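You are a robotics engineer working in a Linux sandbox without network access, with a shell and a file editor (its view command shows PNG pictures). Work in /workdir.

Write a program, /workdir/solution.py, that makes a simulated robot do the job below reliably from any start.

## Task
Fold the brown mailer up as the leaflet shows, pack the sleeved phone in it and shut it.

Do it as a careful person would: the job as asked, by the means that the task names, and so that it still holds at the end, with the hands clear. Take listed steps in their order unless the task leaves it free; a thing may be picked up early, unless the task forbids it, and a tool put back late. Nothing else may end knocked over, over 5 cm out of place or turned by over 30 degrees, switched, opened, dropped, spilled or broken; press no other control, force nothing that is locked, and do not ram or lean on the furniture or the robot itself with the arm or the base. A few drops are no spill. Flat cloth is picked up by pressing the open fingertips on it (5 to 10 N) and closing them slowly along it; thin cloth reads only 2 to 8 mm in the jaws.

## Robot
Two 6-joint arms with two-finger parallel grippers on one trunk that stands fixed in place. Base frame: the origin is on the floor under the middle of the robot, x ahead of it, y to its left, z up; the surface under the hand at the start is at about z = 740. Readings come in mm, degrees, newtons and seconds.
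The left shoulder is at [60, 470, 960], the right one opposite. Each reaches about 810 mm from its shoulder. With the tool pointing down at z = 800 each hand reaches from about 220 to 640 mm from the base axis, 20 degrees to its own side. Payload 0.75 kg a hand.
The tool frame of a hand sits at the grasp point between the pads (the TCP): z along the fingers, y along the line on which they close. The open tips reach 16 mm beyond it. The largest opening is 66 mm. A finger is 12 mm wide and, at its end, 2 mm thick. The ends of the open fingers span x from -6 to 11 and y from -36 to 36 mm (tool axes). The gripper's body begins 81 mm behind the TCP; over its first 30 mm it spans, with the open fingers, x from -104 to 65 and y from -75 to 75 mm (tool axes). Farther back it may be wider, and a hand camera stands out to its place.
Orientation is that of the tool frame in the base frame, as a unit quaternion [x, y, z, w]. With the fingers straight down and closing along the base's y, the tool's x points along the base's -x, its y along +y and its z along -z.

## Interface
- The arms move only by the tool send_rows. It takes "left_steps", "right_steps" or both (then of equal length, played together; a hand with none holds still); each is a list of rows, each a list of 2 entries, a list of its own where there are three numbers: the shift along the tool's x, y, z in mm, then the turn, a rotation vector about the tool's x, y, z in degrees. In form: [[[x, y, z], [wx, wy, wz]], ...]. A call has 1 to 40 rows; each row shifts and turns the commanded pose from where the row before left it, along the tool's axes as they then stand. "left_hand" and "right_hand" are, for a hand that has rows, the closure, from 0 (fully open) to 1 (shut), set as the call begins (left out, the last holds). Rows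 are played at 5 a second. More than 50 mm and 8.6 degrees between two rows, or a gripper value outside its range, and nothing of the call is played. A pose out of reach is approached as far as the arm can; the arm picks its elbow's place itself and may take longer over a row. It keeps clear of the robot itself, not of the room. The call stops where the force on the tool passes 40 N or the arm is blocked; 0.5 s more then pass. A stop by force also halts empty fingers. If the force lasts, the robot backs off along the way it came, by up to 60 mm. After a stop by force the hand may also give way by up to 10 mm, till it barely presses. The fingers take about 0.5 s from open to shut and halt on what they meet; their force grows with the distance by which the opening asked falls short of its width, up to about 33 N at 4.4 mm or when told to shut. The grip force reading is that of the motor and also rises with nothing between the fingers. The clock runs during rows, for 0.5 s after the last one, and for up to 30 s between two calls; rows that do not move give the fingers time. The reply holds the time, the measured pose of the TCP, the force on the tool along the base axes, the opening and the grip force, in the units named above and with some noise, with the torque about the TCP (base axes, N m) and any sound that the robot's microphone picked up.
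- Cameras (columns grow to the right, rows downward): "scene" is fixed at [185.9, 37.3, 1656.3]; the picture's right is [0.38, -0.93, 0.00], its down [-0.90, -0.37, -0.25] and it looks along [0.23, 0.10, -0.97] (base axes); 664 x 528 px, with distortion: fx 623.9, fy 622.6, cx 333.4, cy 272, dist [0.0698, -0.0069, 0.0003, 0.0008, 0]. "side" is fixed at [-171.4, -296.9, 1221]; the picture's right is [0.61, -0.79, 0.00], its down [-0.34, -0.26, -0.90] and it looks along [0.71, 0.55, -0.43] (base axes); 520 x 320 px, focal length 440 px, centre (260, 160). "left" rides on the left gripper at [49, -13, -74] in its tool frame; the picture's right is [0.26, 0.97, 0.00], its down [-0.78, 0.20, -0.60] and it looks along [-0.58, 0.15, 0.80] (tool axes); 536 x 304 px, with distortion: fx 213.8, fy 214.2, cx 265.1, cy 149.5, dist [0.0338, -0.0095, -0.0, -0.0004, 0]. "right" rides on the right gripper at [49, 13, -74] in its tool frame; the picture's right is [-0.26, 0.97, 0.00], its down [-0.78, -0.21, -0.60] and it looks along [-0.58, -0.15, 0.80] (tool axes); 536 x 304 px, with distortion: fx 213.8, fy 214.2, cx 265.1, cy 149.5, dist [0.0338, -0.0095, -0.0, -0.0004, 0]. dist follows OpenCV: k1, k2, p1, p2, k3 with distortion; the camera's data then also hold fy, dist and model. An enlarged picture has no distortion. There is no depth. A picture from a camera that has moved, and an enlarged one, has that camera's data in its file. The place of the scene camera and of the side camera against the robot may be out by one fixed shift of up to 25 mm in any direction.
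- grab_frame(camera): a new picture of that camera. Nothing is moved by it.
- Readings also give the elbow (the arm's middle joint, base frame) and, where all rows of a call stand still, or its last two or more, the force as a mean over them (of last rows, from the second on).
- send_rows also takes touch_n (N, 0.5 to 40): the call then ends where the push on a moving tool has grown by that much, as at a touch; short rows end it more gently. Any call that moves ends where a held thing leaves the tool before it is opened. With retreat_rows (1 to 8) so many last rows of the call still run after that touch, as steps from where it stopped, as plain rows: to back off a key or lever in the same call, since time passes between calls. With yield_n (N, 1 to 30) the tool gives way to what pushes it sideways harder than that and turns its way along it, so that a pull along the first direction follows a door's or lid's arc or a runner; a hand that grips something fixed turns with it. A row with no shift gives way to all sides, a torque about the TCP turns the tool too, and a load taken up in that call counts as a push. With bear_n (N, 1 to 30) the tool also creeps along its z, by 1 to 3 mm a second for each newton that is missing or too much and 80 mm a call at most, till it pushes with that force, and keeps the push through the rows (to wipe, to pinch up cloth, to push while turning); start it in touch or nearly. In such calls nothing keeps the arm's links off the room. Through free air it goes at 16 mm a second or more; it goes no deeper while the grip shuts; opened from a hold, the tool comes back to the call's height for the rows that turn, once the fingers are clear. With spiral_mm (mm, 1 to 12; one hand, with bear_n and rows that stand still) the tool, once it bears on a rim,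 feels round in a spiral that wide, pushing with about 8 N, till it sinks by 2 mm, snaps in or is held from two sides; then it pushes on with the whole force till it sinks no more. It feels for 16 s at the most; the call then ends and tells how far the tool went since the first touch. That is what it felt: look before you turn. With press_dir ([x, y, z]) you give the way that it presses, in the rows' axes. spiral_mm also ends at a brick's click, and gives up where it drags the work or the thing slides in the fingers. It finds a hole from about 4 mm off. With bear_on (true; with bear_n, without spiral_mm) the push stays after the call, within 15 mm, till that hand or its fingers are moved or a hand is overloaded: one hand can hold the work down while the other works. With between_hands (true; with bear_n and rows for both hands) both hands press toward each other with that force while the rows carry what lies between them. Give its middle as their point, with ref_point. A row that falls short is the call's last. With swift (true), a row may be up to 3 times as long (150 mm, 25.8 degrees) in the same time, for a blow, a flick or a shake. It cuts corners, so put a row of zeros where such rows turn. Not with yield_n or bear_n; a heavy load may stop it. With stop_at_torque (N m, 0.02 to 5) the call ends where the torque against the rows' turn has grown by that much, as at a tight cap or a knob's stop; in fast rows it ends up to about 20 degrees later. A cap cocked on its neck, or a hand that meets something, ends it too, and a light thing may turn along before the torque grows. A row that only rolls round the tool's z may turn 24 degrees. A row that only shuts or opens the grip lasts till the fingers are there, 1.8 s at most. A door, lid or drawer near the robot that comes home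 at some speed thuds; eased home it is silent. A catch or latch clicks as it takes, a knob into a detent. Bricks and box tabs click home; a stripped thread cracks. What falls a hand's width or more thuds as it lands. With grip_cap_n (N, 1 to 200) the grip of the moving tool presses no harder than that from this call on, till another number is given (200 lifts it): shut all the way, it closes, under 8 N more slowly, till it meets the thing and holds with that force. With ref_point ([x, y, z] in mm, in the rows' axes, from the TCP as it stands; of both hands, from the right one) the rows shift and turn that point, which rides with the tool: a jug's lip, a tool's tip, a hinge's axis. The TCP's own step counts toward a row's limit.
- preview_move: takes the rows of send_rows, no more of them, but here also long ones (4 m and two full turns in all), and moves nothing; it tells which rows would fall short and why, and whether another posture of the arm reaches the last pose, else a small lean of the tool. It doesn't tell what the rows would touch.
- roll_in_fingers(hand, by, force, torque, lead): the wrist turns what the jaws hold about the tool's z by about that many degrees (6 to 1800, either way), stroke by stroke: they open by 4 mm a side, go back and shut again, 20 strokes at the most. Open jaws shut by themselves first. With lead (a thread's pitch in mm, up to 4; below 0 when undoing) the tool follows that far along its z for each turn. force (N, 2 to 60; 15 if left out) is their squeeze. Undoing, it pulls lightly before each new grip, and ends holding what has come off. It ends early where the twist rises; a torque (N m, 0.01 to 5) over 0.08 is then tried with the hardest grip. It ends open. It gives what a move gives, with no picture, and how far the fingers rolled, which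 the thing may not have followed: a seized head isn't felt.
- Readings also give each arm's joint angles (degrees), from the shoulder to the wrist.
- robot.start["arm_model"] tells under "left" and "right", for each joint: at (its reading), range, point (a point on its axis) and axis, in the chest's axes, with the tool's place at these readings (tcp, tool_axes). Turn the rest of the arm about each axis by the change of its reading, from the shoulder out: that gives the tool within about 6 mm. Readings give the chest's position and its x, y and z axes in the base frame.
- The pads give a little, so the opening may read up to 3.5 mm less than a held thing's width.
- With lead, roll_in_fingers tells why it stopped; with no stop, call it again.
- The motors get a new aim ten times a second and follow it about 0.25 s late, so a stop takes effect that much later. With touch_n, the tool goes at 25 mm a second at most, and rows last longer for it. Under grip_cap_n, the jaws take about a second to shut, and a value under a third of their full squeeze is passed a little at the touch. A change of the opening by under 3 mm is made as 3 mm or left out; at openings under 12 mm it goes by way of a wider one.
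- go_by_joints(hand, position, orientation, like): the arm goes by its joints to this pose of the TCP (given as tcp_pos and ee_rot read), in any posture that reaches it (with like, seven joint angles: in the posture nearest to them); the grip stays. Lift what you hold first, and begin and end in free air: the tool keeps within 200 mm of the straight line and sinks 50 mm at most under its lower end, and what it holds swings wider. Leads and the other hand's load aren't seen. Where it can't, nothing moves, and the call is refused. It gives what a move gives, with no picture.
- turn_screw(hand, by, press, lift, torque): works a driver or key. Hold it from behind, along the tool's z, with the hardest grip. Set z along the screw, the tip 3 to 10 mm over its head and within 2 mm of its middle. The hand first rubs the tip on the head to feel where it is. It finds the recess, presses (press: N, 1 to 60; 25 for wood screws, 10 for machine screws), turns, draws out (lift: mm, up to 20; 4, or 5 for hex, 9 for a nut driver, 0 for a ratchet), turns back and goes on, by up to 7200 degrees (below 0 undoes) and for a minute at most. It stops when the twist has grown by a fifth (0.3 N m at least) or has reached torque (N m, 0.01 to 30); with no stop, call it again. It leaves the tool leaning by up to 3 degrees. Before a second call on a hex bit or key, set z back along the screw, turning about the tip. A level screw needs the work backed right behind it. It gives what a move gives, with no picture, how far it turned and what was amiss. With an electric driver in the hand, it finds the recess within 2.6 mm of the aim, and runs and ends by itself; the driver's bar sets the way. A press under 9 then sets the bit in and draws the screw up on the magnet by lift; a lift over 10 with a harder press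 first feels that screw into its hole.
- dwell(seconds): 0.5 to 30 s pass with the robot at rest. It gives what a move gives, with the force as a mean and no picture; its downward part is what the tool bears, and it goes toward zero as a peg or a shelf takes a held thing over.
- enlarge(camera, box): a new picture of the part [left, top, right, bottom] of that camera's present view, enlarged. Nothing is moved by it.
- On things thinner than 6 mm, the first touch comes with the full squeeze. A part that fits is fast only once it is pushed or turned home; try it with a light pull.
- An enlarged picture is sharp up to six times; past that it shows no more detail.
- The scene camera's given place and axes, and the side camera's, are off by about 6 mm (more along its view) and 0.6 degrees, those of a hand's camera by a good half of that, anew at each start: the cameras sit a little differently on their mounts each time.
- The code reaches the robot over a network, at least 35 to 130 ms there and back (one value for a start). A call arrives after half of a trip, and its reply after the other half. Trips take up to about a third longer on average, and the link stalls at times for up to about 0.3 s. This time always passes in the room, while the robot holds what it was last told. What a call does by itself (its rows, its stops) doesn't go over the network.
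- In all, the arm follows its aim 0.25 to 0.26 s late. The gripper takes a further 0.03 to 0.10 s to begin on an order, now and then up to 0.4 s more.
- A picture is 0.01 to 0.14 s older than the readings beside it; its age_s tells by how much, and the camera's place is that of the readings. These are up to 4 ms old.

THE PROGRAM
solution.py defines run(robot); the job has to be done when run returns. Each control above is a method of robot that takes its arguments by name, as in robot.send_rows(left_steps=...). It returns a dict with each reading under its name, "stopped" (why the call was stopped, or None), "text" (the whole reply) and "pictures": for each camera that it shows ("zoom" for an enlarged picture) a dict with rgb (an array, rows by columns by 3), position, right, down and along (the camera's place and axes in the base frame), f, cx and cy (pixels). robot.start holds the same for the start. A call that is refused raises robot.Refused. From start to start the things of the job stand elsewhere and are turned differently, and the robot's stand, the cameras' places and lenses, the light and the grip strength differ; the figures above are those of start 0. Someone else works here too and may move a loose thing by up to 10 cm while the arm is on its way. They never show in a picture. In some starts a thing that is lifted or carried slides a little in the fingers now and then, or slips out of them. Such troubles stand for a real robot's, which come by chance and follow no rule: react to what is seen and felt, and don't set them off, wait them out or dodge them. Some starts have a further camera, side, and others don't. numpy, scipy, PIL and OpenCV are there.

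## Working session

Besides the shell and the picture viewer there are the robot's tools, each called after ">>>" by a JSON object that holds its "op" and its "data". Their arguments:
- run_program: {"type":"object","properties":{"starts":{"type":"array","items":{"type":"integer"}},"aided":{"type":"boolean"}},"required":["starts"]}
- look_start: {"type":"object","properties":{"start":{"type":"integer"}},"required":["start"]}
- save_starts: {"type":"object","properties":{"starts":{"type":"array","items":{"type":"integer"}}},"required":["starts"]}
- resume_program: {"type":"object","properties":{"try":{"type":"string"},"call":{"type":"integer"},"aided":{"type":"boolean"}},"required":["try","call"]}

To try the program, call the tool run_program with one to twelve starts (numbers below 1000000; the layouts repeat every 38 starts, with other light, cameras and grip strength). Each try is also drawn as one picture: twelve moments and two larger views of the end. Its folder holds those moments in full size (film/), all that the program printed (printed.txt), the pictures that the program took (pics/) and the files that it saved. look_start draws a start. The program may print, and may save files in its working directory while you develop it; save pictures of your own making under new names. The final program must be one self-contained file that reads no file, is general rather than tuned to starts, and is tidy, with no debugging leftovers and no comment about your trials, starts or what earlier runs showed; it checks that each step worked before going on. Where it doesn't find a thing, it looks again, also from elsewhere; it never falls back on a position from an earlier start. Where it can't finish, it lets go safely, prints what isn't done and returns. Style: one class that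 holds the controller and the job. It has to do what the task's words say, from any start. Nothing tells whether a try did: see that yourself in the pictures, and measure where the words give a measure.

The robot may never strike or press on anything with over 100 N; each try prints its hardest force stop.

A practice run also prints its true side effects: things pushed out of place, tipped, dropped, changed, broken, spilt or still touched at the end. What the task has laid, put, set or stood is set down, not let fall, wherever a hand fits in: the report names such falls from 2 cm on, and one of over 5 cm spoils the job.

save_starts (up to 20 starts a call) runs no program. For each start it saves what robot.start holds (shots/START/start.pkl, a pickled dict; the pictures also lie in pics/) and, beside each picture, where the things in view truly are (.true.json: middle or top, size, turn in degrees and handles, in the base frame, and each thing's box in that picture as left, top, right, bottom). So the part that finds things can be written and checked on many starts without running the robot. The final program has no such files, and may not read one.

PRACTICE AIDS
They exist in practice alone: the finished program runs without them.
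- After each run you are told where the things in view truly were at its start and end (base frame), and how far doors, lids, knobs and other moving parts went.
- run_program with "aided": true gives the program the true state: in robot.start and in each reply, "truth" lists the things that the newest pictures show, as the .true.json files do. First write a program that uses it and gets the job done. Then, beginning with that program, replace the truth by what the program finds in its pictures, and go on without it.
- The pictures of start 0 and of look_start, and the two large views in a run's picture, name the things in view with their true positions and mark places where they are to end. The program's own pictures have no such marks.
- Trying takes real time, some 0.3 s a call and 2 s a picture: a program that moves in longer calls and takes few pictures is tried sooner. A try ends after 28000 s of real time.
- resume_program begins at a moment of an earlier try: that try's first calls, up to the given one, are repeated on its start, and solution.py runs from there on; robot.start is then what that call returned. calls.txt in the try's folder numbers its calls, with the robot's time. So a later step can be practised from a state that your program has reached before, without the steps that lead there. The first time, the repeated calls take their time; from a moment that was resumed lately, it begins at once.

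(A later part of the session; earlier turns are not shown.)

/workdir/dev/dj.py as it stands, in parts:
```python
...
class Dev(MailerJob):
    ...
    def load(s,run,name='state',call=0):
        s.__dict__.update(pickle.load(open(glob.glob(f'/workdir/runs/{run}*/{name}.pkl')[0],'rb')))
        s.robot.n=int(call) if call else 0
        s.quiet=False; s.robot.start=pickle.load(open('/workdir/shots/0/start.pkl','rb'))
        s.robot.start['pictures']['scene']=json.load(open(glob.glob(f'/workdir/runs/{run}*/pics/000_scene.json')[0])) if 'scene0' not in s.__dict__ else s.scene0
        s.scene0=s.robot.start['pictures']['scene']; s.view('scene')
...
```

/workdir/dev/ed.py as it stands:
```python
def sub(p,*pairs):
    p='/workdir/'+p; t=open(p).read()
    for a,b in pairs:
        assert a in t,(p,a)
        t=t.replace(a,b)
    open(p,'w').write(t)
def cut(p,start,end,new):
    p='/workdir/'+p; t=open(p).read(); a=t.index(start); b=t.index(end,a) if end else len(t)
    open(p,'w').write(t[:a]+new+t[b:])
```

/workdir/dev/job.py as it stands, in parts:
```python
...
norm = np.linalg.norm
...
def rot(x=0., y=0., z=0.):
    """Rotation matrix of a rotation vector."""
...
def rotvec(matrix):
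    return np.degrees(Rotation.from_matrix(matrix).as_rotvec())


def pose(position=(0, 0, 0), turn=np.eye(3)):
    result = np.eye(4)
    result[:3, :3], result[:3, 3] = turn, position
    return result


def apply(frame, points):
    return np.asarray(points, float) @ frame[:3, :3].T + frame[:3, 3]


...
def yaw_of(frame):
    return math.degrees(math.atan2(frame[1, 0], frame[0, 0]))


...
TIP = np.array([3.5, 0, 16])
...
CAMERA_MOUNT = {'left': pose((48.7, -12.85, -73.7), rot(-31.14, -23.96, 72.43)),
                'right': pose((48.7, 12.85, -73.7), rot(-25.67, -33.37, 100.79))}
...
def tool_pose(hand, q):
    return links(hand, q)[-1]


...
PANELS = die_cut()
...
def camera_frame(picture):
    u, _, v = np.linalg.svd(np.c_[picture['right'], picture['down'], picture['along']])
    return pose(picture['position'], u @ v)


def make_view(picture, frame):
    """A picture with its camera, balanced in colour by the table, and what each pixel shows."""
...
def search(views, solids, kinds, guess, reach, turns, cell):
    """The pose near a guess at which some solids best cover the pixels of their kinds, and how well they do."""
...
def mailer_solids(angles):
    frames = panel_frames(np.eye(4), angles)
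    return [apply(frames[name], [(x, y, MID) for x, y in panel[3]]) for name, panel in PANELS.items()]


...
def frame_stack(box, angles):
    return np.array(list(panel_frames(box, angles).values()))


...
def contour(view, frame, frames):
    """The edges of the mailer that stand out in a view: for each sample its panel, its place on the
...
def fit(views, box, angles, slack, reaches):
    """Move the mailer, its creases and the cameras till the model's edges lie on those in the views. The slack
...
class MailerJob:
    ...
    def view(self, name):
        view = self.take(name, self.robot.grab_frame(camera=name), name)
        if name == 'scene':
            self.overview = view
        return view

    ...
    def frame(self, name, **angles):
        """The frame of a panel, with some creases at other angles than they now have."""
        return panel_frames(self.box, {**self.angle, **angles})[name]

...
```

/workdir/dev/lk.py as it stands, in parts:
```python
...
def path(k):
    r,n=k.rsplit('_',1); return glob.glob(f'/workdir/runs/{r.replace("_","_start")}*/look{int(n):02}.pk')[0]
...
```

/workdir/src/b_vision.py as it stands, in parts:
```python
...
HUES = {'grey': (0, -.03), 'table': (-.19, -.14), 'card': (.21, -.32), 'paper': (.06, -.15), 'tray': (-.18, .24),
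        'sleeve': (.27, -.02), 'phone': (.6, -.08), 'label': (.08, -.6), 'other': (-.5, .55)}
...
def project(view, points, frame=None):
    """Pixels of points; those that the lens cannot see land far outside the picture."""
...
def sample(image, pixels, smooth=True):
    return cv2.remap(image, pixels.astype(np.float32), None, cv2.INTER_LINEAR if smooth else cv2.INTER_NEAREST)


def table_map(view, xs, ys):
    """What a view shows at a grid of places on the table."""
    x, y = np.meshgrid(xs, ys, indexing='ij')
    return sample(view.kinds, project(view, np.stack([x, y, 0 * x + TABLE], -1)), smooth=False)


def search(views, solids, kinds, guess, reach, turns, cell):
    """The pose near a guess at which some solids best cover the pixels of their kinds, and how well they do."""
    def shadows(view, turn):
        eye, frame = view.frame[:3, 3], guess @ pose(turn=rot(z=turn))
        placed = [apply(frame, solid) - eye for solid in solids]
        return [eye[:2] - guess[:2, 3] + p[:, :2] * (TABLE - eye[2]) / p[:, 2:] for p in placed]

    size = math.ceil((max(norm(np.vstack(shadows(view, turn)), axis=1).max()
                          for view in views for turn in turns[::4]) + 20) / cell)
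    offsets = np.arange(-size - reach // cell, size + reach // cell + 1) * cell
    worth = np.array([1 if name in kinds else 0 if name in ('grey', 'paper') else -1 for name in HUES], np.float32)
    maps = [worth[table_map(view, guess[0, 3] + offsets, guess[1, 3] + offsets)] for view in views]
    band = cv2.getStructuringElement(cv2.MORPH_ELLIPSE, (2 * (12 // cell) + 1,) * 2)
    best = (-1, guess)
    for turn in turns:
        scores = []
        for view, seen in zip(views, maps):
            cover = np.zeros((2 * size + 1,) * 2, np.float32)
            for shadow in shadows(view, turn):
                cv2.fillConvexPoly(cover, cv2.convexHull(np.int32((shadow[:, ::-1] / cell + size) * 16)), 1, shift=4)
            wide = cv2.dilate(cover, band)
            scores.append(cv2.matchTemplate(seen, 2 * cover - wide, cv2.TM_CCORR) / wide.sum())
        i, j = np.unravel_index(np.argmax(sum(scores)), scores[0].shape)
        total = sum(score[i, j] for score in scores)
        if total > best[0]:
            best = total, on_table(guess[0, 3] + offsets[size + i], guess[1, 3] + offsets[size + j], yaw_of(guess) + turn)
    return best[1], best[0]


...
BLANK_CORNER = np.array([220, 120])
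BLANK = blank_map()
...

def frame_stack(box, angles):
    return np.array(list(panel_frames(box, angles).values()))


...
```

View /tmp/o.png

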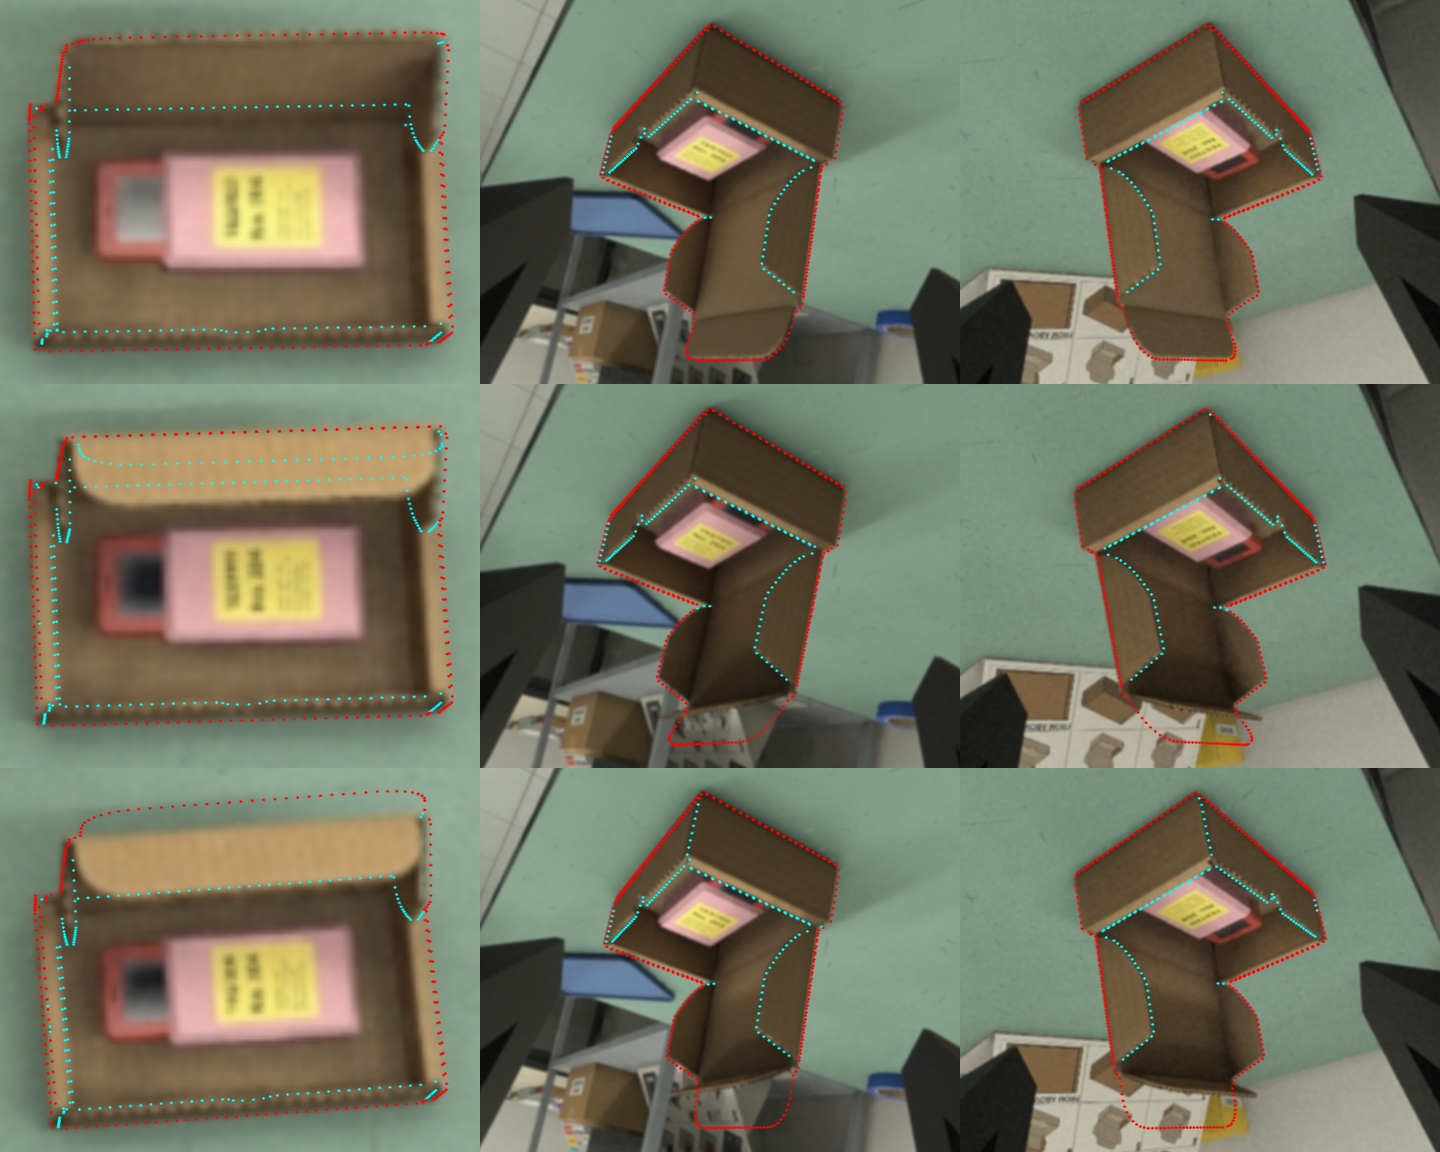

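```bash
cd /workdir/runs; sed -n '1,60p' 083_start43/trace.txt | cut -c1-160; cd ../dev; python3 lk.py 083_45_06
```

```text
53 STEP slide the tray aside 0
59 gripped pt [369.1  81.3   5. ] err [-0.8 -1.3 -0.5] w 2.2 g 33.1 F [-1.4  1.2  8.5] oF [-0.4 -0.7 -0.4] {}
67 STEP lay the blank ready 0
79 dragged pt [-16.2  58.5   4.6] err [-1.  -2.1  0.4] w 12.0 g 0.1 F [1.  1.2 0.9] oF [ 6.5 -8.3  8.1] {}
79 dragged pt [227.6 194.1   0.9] err [ 1.4 -3.  -3.6] w 11.5 g 0.2 F [ 6.5 -8.3  8.1] oF [1.  1.2 0.9] {}
90 STEP lay the blank ready 1
102 dragged pt [-41.5 222.6   4.7] err [-3.1 -1.4  0.5] w 12.5 g 0.9 F [-1.   1.1  5.1] oF [ 2.9 -7.5  6.5] {}
102 dragged pt [219.9 116.4  -0.9] err [ 1.8 -2.4 -3.2] w 12.2 g 0.0 F [ 2.9 -7.5  6.5] oF [-1.   1.1  5.1] {}
113 STEP lay the blank ready 2
134 STEP lay the blank ready 3
146 dragged pt [  7.8 196.6   4.5] err [-0.2 -0.3  0.1] w 12.2 g 0.4 F [-4.9  2.4 12. ] oF [-0.3  1.4 10.9] {}
146 dragged pt [218.   30.9   1.8] err [ 2.5 -0.1 -0.2] w 12.0 g 0.0 F [-0.3  1.4 10.9] oF [-4.9  2.4 12. ] {}
157 STEP lay the blank ready 4
169 dragged pt [ 27.8 231.    4.9] err [0.2 3.3 0.5] w 12.5 g 0.8 F [4.8 0.6 2.1] oF [-1.  -1.8 12. ] {}
169 dragged pt [102.3 -74.2   2.2] err [ 0.7 -1.6 -0.3] w 12.0 g 0.0 F [-1.  -1.8 12. ] oF [4.8 0.6 2.1] {}
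180 STEP lay the blank ready 5
192 dragged pt [ 27.3 222.3   4.6] err [0.5 1.  0. ] w 12.5 g 0.1 F [-4.2  5.1 11. ] oF [-1.7 -2.3 12.1] {}
192 dragged pt [ 44.8 -58.6   1.9] err [ 0.1 -0.4 -0.1] w 11.8 g 0.1 F [-1.7 -2.3 12.1] oF [-4.2  5.1 11. ] {}
252 STEP lift the front wall 0
258 pressed pt [-45.4 -53.6   1.7] err [ 0.  -0.1 -0.1] w 51.8 g 0.1 F [ 3.9  9.1 21.9] oF [-1.9 -0.5  0.2] {}
259 pinched pt [-45.6 -56.3   1.5] err [-0.2 -0.3 -0.2] w 46.8 g 9.8 F [ 3.2  0.2 28.9] oF [-0.9 -0.4  0.3] {}
260 lifted pt [-45.8 -56.1   2. ] err [-0.4  0.4  0.1] w 45.8 g 9.2 F [ -2.1 -10.6  23.5] oF [-1.7  0.6 -0.5] {}
262 lifted pt [-45.8 -56.    2.1] err [-0.4  0.7 -0.2] w 45.2 g 9.4 F [ -3.6 -12.3  22.9] oF [-0.2 -0.8  0.6] {}
264 lifted pt [-45.8 -57.5   2.2] err [-0.4  0.  -0.5] w 43.2 g 8.3 F [ 1.4  0.3 27.2] oF [-0.4 -0.6  0.2] {}
265 held pt [-45.8 -57.9   2.3] err [-0.4  0.1 -0.7] w 42.0 g 9.7 F [-1.4 -6.9 23.5] oF [-1.7  0.3  0.5] {}
276 STEP lift the tuck flap 0
282 pressed pt [  1.1 201.6   2.3] err [-0.9  1.1 -1.5] w 46.0 g 0.2 F [ 2.9 -2.3 13.1] oF [-1.6 -1.6  0.2] {}
283 pinched pt [  0.7 203.3   2.3] err [-1.5  0.2 -1.3] w 40.8 g 8.4 F [ 3.1 -0.6 15.9] oF [-2.8 -1.5  0.5] {}
284 lifted pt [  0.9 204.7   2.9] err [-1.2 -4.5 -3.1] w 27.8 g 0.0 F [-2.5  3.1  9.1] oF [-0.4 -1.2  0.7] {}
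285 held pt [  0.9 204.7   2.9] err [-1.2 -4.6 -3.1] w 27.5 g 0.1 F [-3.6  2.2 10.3] oF [-1.2 -0.5  0.8] {}
295 STEP lift the tuck flap 1
301 pressed pt [ -2.4 201.9   2.4] err [ 0.  -0.  -0.3] w 45.8 g 0.0 F [ 4.6 -2.5 17.7] oF [-0.4 -0.5  0.8] {}
302 pinched pt [ -2.6 202.2   2.1] err [-0.2 -2.3 -0.5] w 40.5 g 9.4 F [ 2.2 -0.3 20.5] oF [-1.1 -0.4  0.9] {}
303 lifted pt [ -2.8 204.2   2.6] err [-0.4 -6.6 -2.5] w 27.0 g 0.0 F [-1.4  0.4 15.6] oF [-0.7 -0.8 -0.4] {}
304 held pt [ -2.8 204.1   2.6] err [-0.4 -6.7 -2.5] w 27.0 g 0.1 F [-1.8 -0.  16.2] oF [-0.4 -0.1  0.6] {}
314 STEP lift the tuck flap 2
320 pressed pt [ -1.5 203.5   2.5] err [-0.   0.2 -0.2] w 45.8 g 0.1 F [ 3.7 -2.8 27.1] oF [-1.4  0.4  0. ] {}
321 pinched pt [ -1.7 207.4   2.1] err [-0.2  0.7 -0.3] w 39.0 g 8.5 F [ 1.6  3.1 24.3] oF [-0.7  0.1  1. ] {}
322 lifted pt [ -1.2 207.2   2.6] err [0.3 0.2 0. ] w 38.2 g 9.0 F [-5.6 10.4 25.1] oF [-0.1 -0.2  0.3] {}
324 lifted pt [ -1.2 206.9   2.9] err [ 0.3 -0.1  0. ] w 38.0 g 8.3 F [-5.8 10.1 24.8] oF [ 0.  -1.2  0.8] {}
326 lifted pt [ -1.1 206.8   3.1] err [ 0.4 -0.4  0. ] w 37.5 g 8.7 F [-6.1 12.2 24.9] oF [-0.7  0.2 -0.2] {}
327 held pt [ -1.  206.7   3.1] err [ 0.5 -0.5  0.1] w 37.5 g 8.6 F [-5.1 10.8 25.8] oF [ 0.  -0.2  0.2] {}
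337 STEP raise the front wall 0
347 bend pt [ -24.8 -118.8    8.8] err [ 0.3  0.1 -1.3] w 30.0 g 0.0 F [-3.1 -3.1  2.8] oF [-0.5  2.1 18.8] {}
348 bend pt [ -25.7 -104.6    6. ] err [-0.5 -0.2 -2.5] w 30.0 g 0.0 F [-2.  -3.9  3.3] oF [-0.8  3.3 18.5] {}
349 bend pt [-25.7 -95.    4.8] err [-0.9 -1.8 -2.9] w 30.0 g 0.9 F [-3.1 -5.2  3. ] oF [-1.   2.1 19.2] {}
349 under pt [-25.7 -95.    4.8] err [-0.9 -1.8 -2.9] w 30.0 g 0.9 F [-3.1 -5.2  3. ] oF [-1.   2.1 19.2] {}
350 bend pt [-25.3 -80.6  24.5] err [-0.3  1.  -3.3] w 30.8 g 3.3 F [ 0.6 -5.8 -8.9] oF [-1.9  4.6 20.1] {}
351 bend pt [-26.5 -62.9  36.1] err [-1.8  0.4 -4.4] w 30.8 g 2.6 F [-2.7 -8.7 -1.3] oF [-0.9  2.5 19.2] {}
352 bend pt [-25.2 -39.5  40.6] err [-1.5  1.9 -0.3] w 30.0 g 0.8 F [-3.6 -8.4  4.9] oF [-1.6  2.8 18.2] {}
353 bend pt [-25.3 -23.   28.6] err [-1.7  2.   2.8] w 29.5 g 0.0 F [ -4.7 -10.8  12.6] oF [-0.5  3.1 17.6] {}
354 there pt [-25.4 -22.   26.6] err [-2.   3.3  3.7] w 29.5 g 0.1 F [-5.6 -8.8 12.7] oF [-1.2  2.  18. ] {}
355 held pt [-25.  -20.9  25.8] err [-1.8  4.4  2.9] w 29.5 g 0.1 F [-2.8 -5.6 10.4] oF [-2.1  3.1 18.8] {}
359 off pt [-24.2 -83.1  45.6] err [ 0.8 -1.3 -1.7] w 30.0 g 0.1 F [ 3.2  4.5 -4.8] oF [-1.3  2.8 18.7] {}
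371 STEP lift the back wall 0
381 bend pt [  0.8 263.    7.7] err [ 0.8 -0.3 -1.4] w 29.8 g 0.2 F [-3.3  1.7  2.8] oF [-1.  -3.7 17.9] {}
382 bend pt [ -0.5 249.    5.6] err [ 0.1  0.  -1.8] w 29.8 g 0.1 F [-3.6  2.7  3.3] oF [-1.1 -3.9 18.3] {}
383 bend pt [ -0.1 238.5   5.2] err [ 0.2  0.6 -1. ] w 29.8 g 0.6 F [-3.5  2.8  4. ] oF [-1.2 -4.5 18.8] {}
383 under pt [ -0.1 238.5   5.2] err [ 0.2  0.6 -1. ] w 29.8 g 0.6 F [-3.5  2.8  4. ] oF [-1.2 -4.5 18.8] {}
384 bend pt [ -0.3 208.8  68.3] err [-0.3 -0.3 -1. ] w 30.0 g 0.7 F [-0.4  0.8 -4.2] oF [-0.4 -5.  18.2] {}
```

View /workdir/runs/083_start43/film.png

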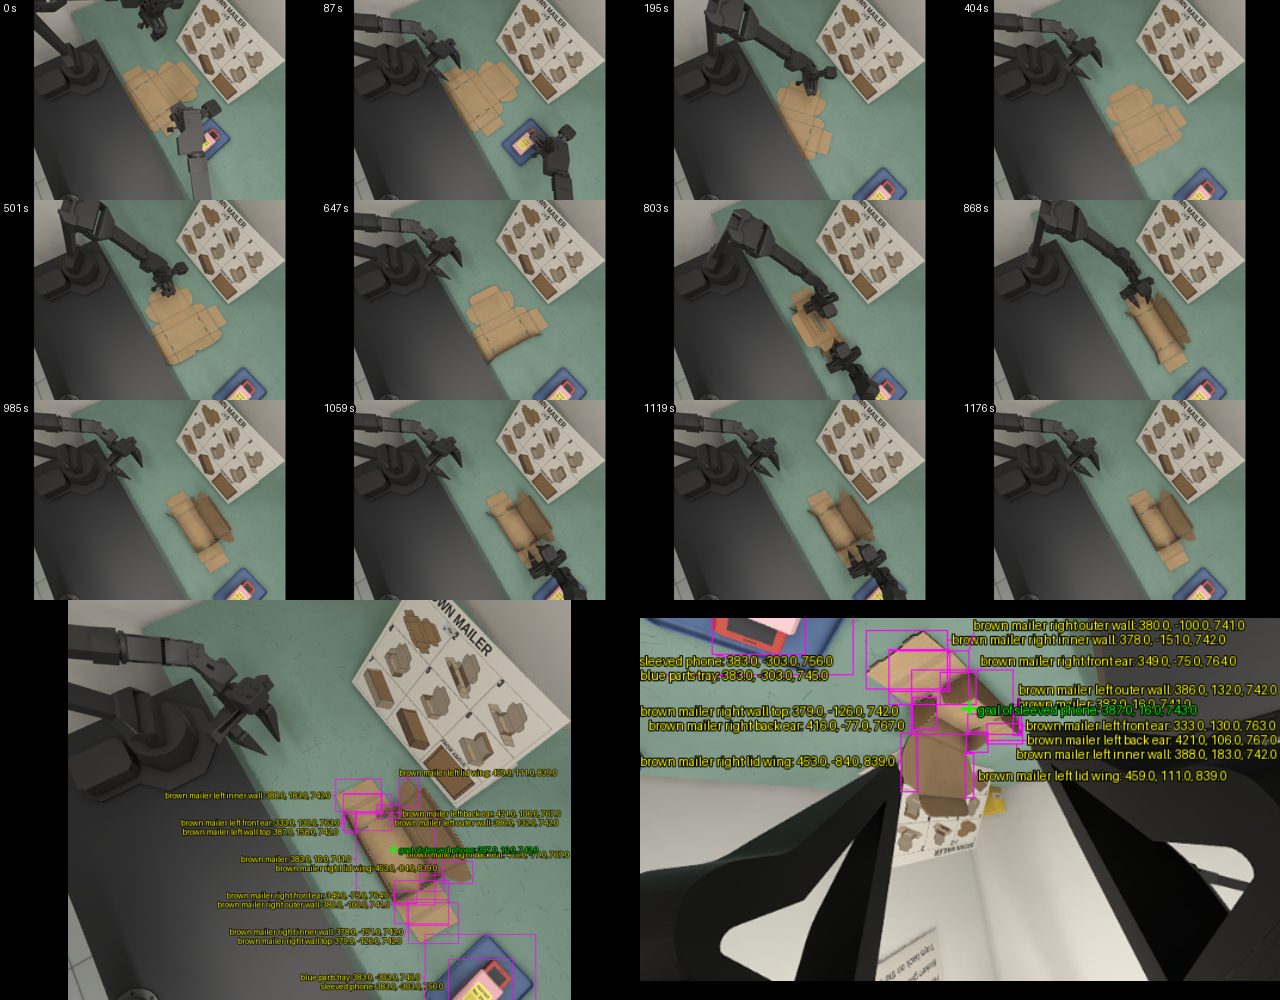

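```bash
cd /workdir/runs; python3 - <<'E'
import numpy as np,glob
np.set_printoptions(precision=1,suppress=True,linewidth=220)
for r in ('083_start43','083_start44','083_start45','082_start42'):
    L=np.loadtxt(r+'/log.txt')
    for i,l in enumerate(L):
        if abs(l[15]+16)<.01 and abs(l[13])<.01:
            p=L[i-1]
            print(r[-2:],int(l[0]),l[1:7].round(),'hd',l[7:13],'prev err',p[16:22].round(1),'prevF',p[22:25],'err',l[16:22].round(1),'F',l[22:25])
E
sed -n '113,128p' 083_start43/calls.txt | tr '\n' ';'; python3 - <<'E'
import numpy as np
np.set_printoptions(precision=1,suppress=True,linewidth=220)
import sys; sys.path.insert(0,'/workdir/dev')
from dj import *
L=np.loadtxt('/workdir/runs/083_start43/log.txt')
for i,l in enumerate(L[:110]):
    if i>52 and i<80:
        h='left' if l[0]>0 else 'right'
        print(i,h,l[1:7].round(),apply(tool_pose(h,l[1:7]),TIP),'F',l[13:16],l[22:25])
E
```

```text
43 -1 [61. 39. 94.  2. 45. 61.] hd [ 1.   1.   0.8  1.  -1.  -1. ] prev err [-0.1 -0.3  0.3  0.1 -0.1 -0.3] prevF [-0.6 -2.6  8.2] err [-0.   0.   0.   0.  -0.  -0.1] F [ 4.1  9.  21.9]
43 1 [ 38.  25. 121.   5.  32.  32.] hd [ 1.   1.   0.8  1.  -1.  -1. ] prev err [ 0.  -0.3 -0.3 -0.1  0.3  0.1] prevF [-0.8  1.3  1.2] err [ 0.   0.2  0.1 -0.2 -0.1  0.1] F [ 2.8 -2.4 13.1]
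43 1 [ 38.  25. 122.   5.  31.  32.] hd [ 1.   1.   0.8  1.  -1.  -1. ] prev err [ 0.3 -0.4  0.2 -0.1  0.5  0.1] prevF [-2.5  1.4  8.8] err [ 0.   0.   0.1 -0.1 -0.2  0.1] F [ 4.6 -2.6 17.7]
43 1 [ 38.  24. 123.   6.  31.  32.] hd [ 1.   1.   0.8  1.  -1.  -1. ] prev err [-0.1 -0.6  0.5  0.3 -0.1 -0.2] prevF [-2.3  2.5 12.3] err [ 0.1 -0.1  0.2 -0.2 -0.3  0.1] F [ 3.7 -2.9 27.1]
44 -1 [59. 40. 91.  2. 47. 57.] hd [ 1.   1.   0.8  1.  -1.  -1. ] prev err [ 0.1 -0.2  0.1 -0.1  0.3  0.2] prevF [ 0.  -1.6 10.4] err [ 0.  -0.   0.1 -0.1 -0.1  0.1] F [ 1.4  2.  21. ]
44 1 [ 36.  26. 119.   5.  33.  31.] hd [ 1.   1.   0.8  1.  -1.  -1. ] prev err [ 0.  -0.5  0.   0.1  0.6 -0.3] prevF [-1.6  3.1 12.5] err [ 0.  -0.1  0.2 -0.2 -0.3  0.2] F [ 6.3 -3.2 20.3]
44 -1 [  50.   35.  102.    3.   41. -132.] hd [ 1.   1.   0.8  1.  -1.  -1. ] prev err [ 0.1 -0.3  0.2  0.   0.1 -0.2] prevF [-0.6 -1.4  9.4] err [ 0.  -0.1  0.2 -0.1 -0.2 -0. ] F [ 4.5  4.5 22.8]
44 1 [  46.   31.  109.    4.   38. -136.] hd [ 1.   1.   0.8  1.  -1.  -1. ] prev err [ 0.2 -0.6  0.4 -0.   0.   0.1] prevF [-2.   1.8 12.5] err [-0.  -0.1  0.1 -0.1 -0.2 -0.1] F [ 6.8 -3.9 23.4]
45 -1 [59. 40. 91.  2. 47. 59.] hd [ 1.   1.   0.8  1.  -1.  -1. ] prev err [ 0.  -0.3 -0.   0.1  0.7 -0.3] prevF [-2.4 -4.3  7.4] err [-0.   0.   0.  -0.  -0.2  0.1] F [ 4.8  4.3 20.9]
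45 1 [ 35.  26. 118.   5.  33.  29.] hd [ 1.   1.   0.8  1.  -1.  -1. ] prev err [ 0.1 -0.5 -0.2 -0.2 -0.   0.6] prevF [ 1.  -0.4  2.8] err [ 0.   0.3  0.1 -0.4 -0.   0.2] F [ 1.6 -1.3  9.3]
42 -1 [58. 40. 91.  2. 47. 56.] hd [ 1.   1.   0.8  1.  -1.  -1. ] prev err [ 0.2 -0.2  0.2 -0.2 -0.2  0.3] prevF [-0.2  0.3  8.3] err [ 0.  -0.1  0.2 -0.1 -0.2  0. ] F [ 6.1  7.8 21.9]
42 1 [ 37.  26. 118.   4.  33.  33.] hd [ 1.   1.   0.8  1.  -1.  -1. ] prev err [ 0.3 -0.3 -0.3 -0.7  0.5  1. ] prevF [-1.3  1.3  2.6] err [-0.1  0.2  0.   0.4  0.  -0.3] F [ 1.3 -0.6 10.9]
42 -1 [  50.   35.  101.    3.   42. -132.] hd [ 1.   1.   0.8  1.  -1.  -1. ] prev err [-0.  -0.2  0.1  0.   0.4 -0.1] prevF [-1.3 -2.9  9.3] err [-0.   0.   0.   0.  -0.  -0.2] F [ 4.7  3.7 21.1]
42 1 [  46.   31.  109.    3.   38. -136.] hd [ 1.   1.   0.8  1.  -1.  -1. ] prev err [ 0.1 -0.2  0.2 -0.2  0.1  0.4] prevF [-1.7  2.4  6.7] err [-0. -0.  0.  0. -0. -0.] F [ 1.3 -1.3 22.3]
113 189.8 s grab_frame;114 192.9 s send_rows;115 194.7 s send_rows;116 194.7 s grab_frame;117 196.3 s send_rows;118 197.8 s send_rows;119 199.2 s send_rows;120 202.8 s send_rows;121 204.3 s send_rows;122 205.7 s send_rows;123 207.2 s send_rows;124 208.6 s send_rows;125 212.1 s send_rows;126 213.4 s send_rows;127 215.2 s send_rows;128 216.9 s send_rows;53 right [50. 63. 48.  0. 43. 14.] [488.8  40.  744.5] F [0. 0. 0.] [-7.5 -9.1  1.6]
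54 right [50. 60. 48.  0. 46. 14.] [488.8  40.  769.5] F [0. 0. 0.] [ 2.3  3.8 -4.7]
55 right [46. 45. 64.  2. 45.  9.] [488.8 -10.  834.5] F [0. 0. 0.] [ 7.8  8.6 -2.1]
56 right [ 15. -40. 154.  49.  47. -81.] [ 240. -300.  950.] F [0. 0. 0.] [4.2 2.7 0.2]
57 left [ 27.   3. 132.   2.  38.  14.] [336.6 323.4 832.8] F [0. 0. 0.] [-4.2  2.8  1.8]
58 left [ 35.  16. 129.   0.  27.  24.] [336.6 273.4 772.8] F [0. 0. 0.] [-3.   2.8  2.9]
59 left [ 35.  20. 129.   0.  23.  24.] [336.6 273.4 748.8] F [0. 0. 0.] [ 1.9 -1.4  2.9]
60 left [ 35.  22. 129.   0.  21.  24.] [336.6 273.4 740.8] F [0. 0. 0.] [-5.   4.2 19.6]
61 left [ 35.  21. 129.  -0.  22.  24.] [335.6 273.7 744.1] F [ 0.  0. -7.] [-1.3  1.7 21. ]
62 right [63. 26. 95.  1. 51. 74.] [266.9 -44.9 832.8] F [0. 0. 0.] [-1.9 -6.7  0.4]
63 right [66. 40. 83.  0. 49. 77.] [266.9   5.1 772.8] F [0. 0. 0.] [-2.6 -6.3  1.6]
64 right [66. 43. 84.  0. 46. 77.] [266.9   5.1 748.8] F [0. 0. 0.] [0.4 1.7 2.5]
65 right [66. 44. 84.  0. 45. 77.] [266.9   5.1 740.8] F [0. 0. 0.] [-2.5 -6.4  7.7]
66 right [66. 43. 84. -0. 45. 78.] [265.4   3.8 742.3] F [ 0.  0. -7.] [ 1.6  0.2 13.3]
67 left [ 34.  20. 131.   0.  21.  45.] [331.3 282.4 744.1] F [0. 0. 0.] [-1.4  2.8 -0.8]
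68 left [ 34.  15. 131.   0.  25.  45.] [331.3 282.4 769.1] F [0. 0. 0.] [-1.2  0.2 -5.7]
69 left [ 26.   1. 134.   2.  37.  35.] [331.3 332.4 834.1] F [0. 0. 0.] [ 6.4 -2.6 -3.6]
70 left [ 15. -40. 154.  49.  47. -81.] [240. 300. 950.] F [0. 0. 0.] [ 5.9 -2.7  0.5]
71 right [57. 53. 64.  0. 55. 45.] [370.5   8.  742.3] F [0. 0. 0.] [-2.7 -2.   1. ]
72 right [57. 50. 64.  0. 58. 45.] [370.5   8.  767.3] F [0. 0. 0.] [ 4.   5.9 -2.5]
73 right [54. 36. 77.  1. 59. 42.] [370.5 -42.  832.3] F [0. 0. 0.] [ 4.5  7.2 -2.4]
74 right [ 15. -40. 154.  49.  47. -81.] [ 240. -300.  950.] F [0. 0. 0.] [4.2 1.2 1.4]
75 left [ 30.   9. 123.   2.  40.   3.] [368.3 290.7 832.8] F [0. 0. 0.] [-4.   3.3  2. ]
76 left [ 37.  22. 119.   0.  32.  11.] [368.3 240.7 772.8] F [0. 0. 0.] [-4.3  3.3  2.1]
77 left [ 37.  25. 119.   0.  28.  11.] [368.3 240.7 748.8] F [0. 0. 0.] [ 1.4 -0.4  3.1]
78 left [ 37.  27. 119.   0.  27.  11.] [368.3 240.7 740.8] F [0. 0. 0.] [-2.2  1.3 12.6]
79 left [ 37.  26. 119.   0.  27.  11.] [368.  239.  744.4] F [ 0.  0. -7.] [ 1.7  0.5 14. ]
```

```bash
cd /workdir/dev; cat > t7.py <<'E'
from dj import *
import sys
d=pickle.load(open(sys.argv[1],'rb'))
for box,shots in d['surveys']:
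    print('box',box[:2,3],yaw_of(box))
    for h,q,fr in shots:
        seen=box@fr; ex=tool_pose(h,q)@CAMERA_MOUNT[h]
        print(h,q.round(),apply(seen-ex,(0,0,110)),rotvec(seen[:3,:3]@ex[:3,:3].T),seen[:3,3].round())
E
python3 t7.py ../runs/083_start46/fail.pkl; ls ../runs/083_start46/pics | grep -v json | head -30 | tr '\n' ' '
```

```text
box [356.4 226.9] -60.79335263008557
left [ 32.  16. 100.   5.  71.  34.] [ -4.8 -23.5  -7.3] [ 0.9 -0.  -3.8] [334. 210. 973.]
left [ 26.   7. 115.  20.  52.  79.] [ -6.3 -25.1  -7.4] [ 0.8 -0.6 -4.1] [355. 208. 974.]
left [ 44.   5. 119.  -8.  51.  55.] [ -1.8 -23.9  -6.2] [ 1.7 -0.1 -3.7] [269. 202. 947.]
left [ 16.   3. 129.  32.  45. -10.] [ -3.9 -28.6  -6.9] [ 1.  -0.7 -4.1] [297. 304. 938.]
left [ 17.  20. 100.  14.  69. -67.] [ -7.3 -28.   -6.6] [ 0.7 -0.6 -3.9] [407. 341. 939.]
left [  20.    2.  128.   16.   35. -115.] [ -5.6 -30.2  -6.8] [ 1.3 -0.7 -3.8] [385. 349. 931.]
left [ 40.  -7. 144. -49.  18. -61.] [ -1.5 -28.7  -5.7] [ 2.4 -1.1 -3.3] [331. 314. 947.]
right [ 46.  11.  92.  25.  51. -48.] [-4.1  7.9 18.7] [ 2.4  2.2 -4.7] [ 323. -136. 1054.]
right [36. 18. 90. 51. 65. -7.] [ -1.3 -29.9  15.9] [ 4.6  2.1 -4.9] [ 330. -168. 1066.]
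right [ 59.   3. 109.  12.  33. -19.] [ -4.5 -30.2   8.9] [ 4.1  3.4 -4.9] [ 232. -157. 1019.]
right [ 27.   3. 124.  67.  54. -53.] [ -4.8  31.7 -18.3] [  4.3   0.  -11.8] [ 259. -198.  965.]
right [ 20.  22.  93.  52.  72. -71.] [133.6 113.8   8.4] [-0.2  6.3  7.5] [ 566. -152.  993.]
right [ 44.  -6. 143. 143.  26.  98.] [  6.  -39.9   9.7] [ 3.   2.7 -6.5] [ 323. -276. 1000.]
000_left.png 000_right.png 000_scene.png 000_side.png 004_scene.png 008_left.png 011_left.png 015_left.png 018_left.png 022_left.png 025_left.png 029_left.png 035_right.png 039_right.png 042_right.png 046_right.png 049_right.png 053_right.png 058_right.png 063_scene.png 064_scene.png 065_scene.png 066_scene.png 070_scene.png 081_scene.png 082_scene.png 086_scene.png 097_scene.png 098_scene.png 101_scene.png 
```

```bash
cd /workdir/dev; cat > t8.py <<'E'
from dj import *
import sys
from PIL import Image
def pic(p):
    d=json.load(open(p[:-3]+'json')); d['rgb']=np.array(Image.open(p).convert('RGB')); return d
run=sys.argv[1]; d=pickle.load(open(glob.glob(f'../runs/{run}/*.pkl')[0],'rb')); box0=d['surveys'][0][0]; ims=[]
for p in sorted(glob.glob(f'../runs/{run}/pics/0[0-5][0-9]_right.png'))[1:]:
    P=pic(p); v=make_view(P,camera_frame(P))
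    box,q=search([v], mailer_solids({}), ('card',), box0, 90, np.arange(-12, 13, 2), 4)
    _, _, (frame,), share = fit([v], box, {n:0 for n in PANELS}, {'box': (.01, .01), 'camera': (20, 6)}, (16, 8, 4, 2, 2, 2))
    print(p[-13:],round(q,2),box[:2,3]-box0[:2,3],yaw_of(box)-yaw_of(box0),round(share,2))
    im=P['rgb'][...,::-1].copy()
    for fr,c in ((v.frame,(255,0,0)),(frame,(0,0,255))):
        for x in contour(v,fr,frame_stack(box,{}))[2]: cv2.circle(im,tuple(np.int32(x)),0,c,-1)
    ims.append(im)
ims+=[ims[0]*0]*(-len(ims)%3); cv2.imwrite('/tmp/o.png',np.vstack([np.hstack(ims[i:i+3]) for i in range(0,len(ims),3)]))
E
python3 t8.py 083_start46
```

```text
035_right.png 0.5 [-16. -68.] 2.0 0.56
039_right.png 0.48 [-32. -52.] 10.0 0.99
042_right.png 0.6 [ -8. -16.] 10.0 0.99
046_right.png 0.41 [-72. -80.] 11.999999999999993 0.47
049_right.png 0.3 [-88. -88.] -9.999999999999993 0.49
053_right.png 0.28 [  4. -84.] -3.999999999999993 0.32
058_right.png 0.52 [-40. -12.] 8.0 0.95
```

View /tmp/o.png

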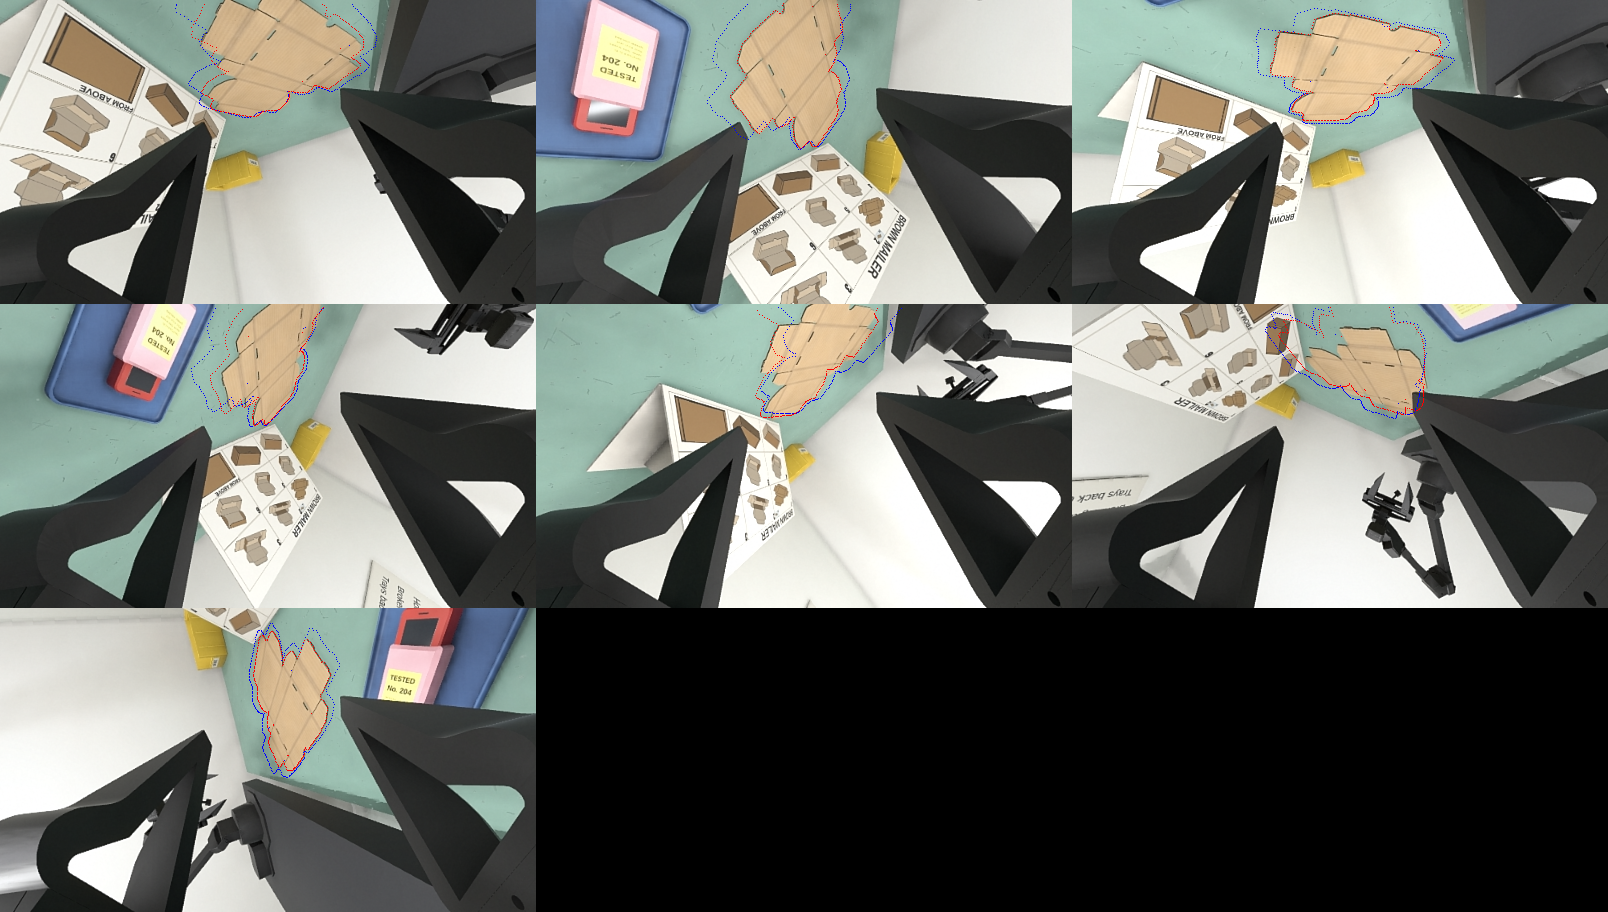

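```bash
cd /workdir/dev; python3 - <<'E'
from ed import *
sub('src/b_vision.py',("""    worth = np.array([1 if name in kinds else 0 if name in ('grey', 'paper') else -1 for name in HUES], np.float32)
    maps = [worth[table_map(""","""    maps = [worth(kinds)[table_map("""),
('''def search(views,''','''def worth(kinds):
    """For each kind of pixel, whether it speaks for a thing of some kinds or against it."""
    return np.array([1 if name in kinds else 0 if name in ('grey', 'paper') else -1 for name in HUES], np.float32)


def search(views,'''),
('''def frame_stack(''','''def sight(view, box):
    """The camera's frame, turned so that the flat blank best covers the card in its picture."""
    inside = np.uint8(BLANK[::16, ::16] > 0)
    rows, columns = np.nonzero(cv2.dilate(inside, np.ones((5, 5), np.uint8)))
    points = apply(box, np.c_[np.c_[columns, rows] * 8 - BLANK_CORNER, 0 * rows])[None]
    signs, seen = 2. * inside[rows, columns] - 1, worth(('card',))[view.kinds]
    turns = itertools.product(range(-14, 15, 2), range(-14, 15, 2), range(-6, 7, 3))
    return max((view.frame @ pose(turn=rot(*turn)) for turn in turns),
               key=lambda frame: sample(seen, project(view, points, frame), smooth=False)[0] @ signs)


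def frame_stack('''))
E
cat > t8.py <<'E'
from dj import *
import sys,time
from PIL import Image
def pic(p):
    d=json.load(open(p[:-3]+'json')); d['rgb']=np.array(Image.open(p).convert('RGB')); return d
for run in sys.argv[1:]:
  d=pickle.load(open(glob.glob(f'{run}/*.pkl')[0],'rb')); box0=d['surveys'][0][0]; o=[]; t=time.time()
  for p in sorted(glob.glob(f'{run}/pics/0[0-5][0-9]_[lr]*.png'))[2:]:
    P=pic(p); v=make_view(P,camera_frame(P)); f0=v.frame; v.frame=sight(v,box0)
    _, _, (frame,), share = fit([v], box0, {n:0 for n in PANELS}, {'box': (.01, .01), 'camera': (20, 6)}, (16, 8, 4, 2, 2, 2))
    o.append(f"{p.split('_')[-1][0]}{share:.2f}/{norm(rotvec(frame[:3,:3]@f0[:3,:3].T)):.0f}")
  print(run[-10:],*o,round(time.time()-t))
E
python3 t8.py ../runs/083_start4? ../runs/082_start42 ../runs/07?_start4[01]  2>&1 | tail -20
```

```text
83_start43 l1.00/4 l0.99/4 l1.00/4 l1.00/4 l1.00/4 l0.99/4 l1.00/4 r0.99/1 r1.00/1 r0.99/1 r0.97/1 r1.00/1 r0.99/1 r0.99/1 5
83_start44 l1.00/3 l1.00/2 l1.00/3 l0.98/2 l1.00/3 l0.96/2 l1.00/3 r0.99/4 r1.00/4 r0.99/4 r1.00/4 r0.99/3 r0.98/4 r1.00/4 5
83_start45 l0.99/6 l0.99/6 l0.99/6 l0.98/6 l0.97/6 l0.99/6 l1.00/6 r0.99/2 r1.00/2 r1.00/2 r0.98/2 r0.99/2 r1.00/1 r0.99/2 7
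83_start46 l1.00/4 l1.00/4 l1.00/4 l0.98/4 l0.95/4 l0.89/4 l0.89/4 r1.00/7 r0.99/7 r0.98/7 r0.97/8 r0.96/7 r0.97/8 r0.95/8 5
82_start42 l1.00/5 l1.00/4 l0.99/4 l0.95/4 l1.00/5 l0.98/4 l0.94/3 r0.99/2 r0.99/2 r0.97/2 r0.98/2 r1.00/2 r0.99/2 r1.00/2 6
70_start41 0
71_start41 0
72_start41 0
73_start41 0
74_start41 0
75_start41 0
76_start41 0
77_start41 0
78_start41 0
79_start41 0
```

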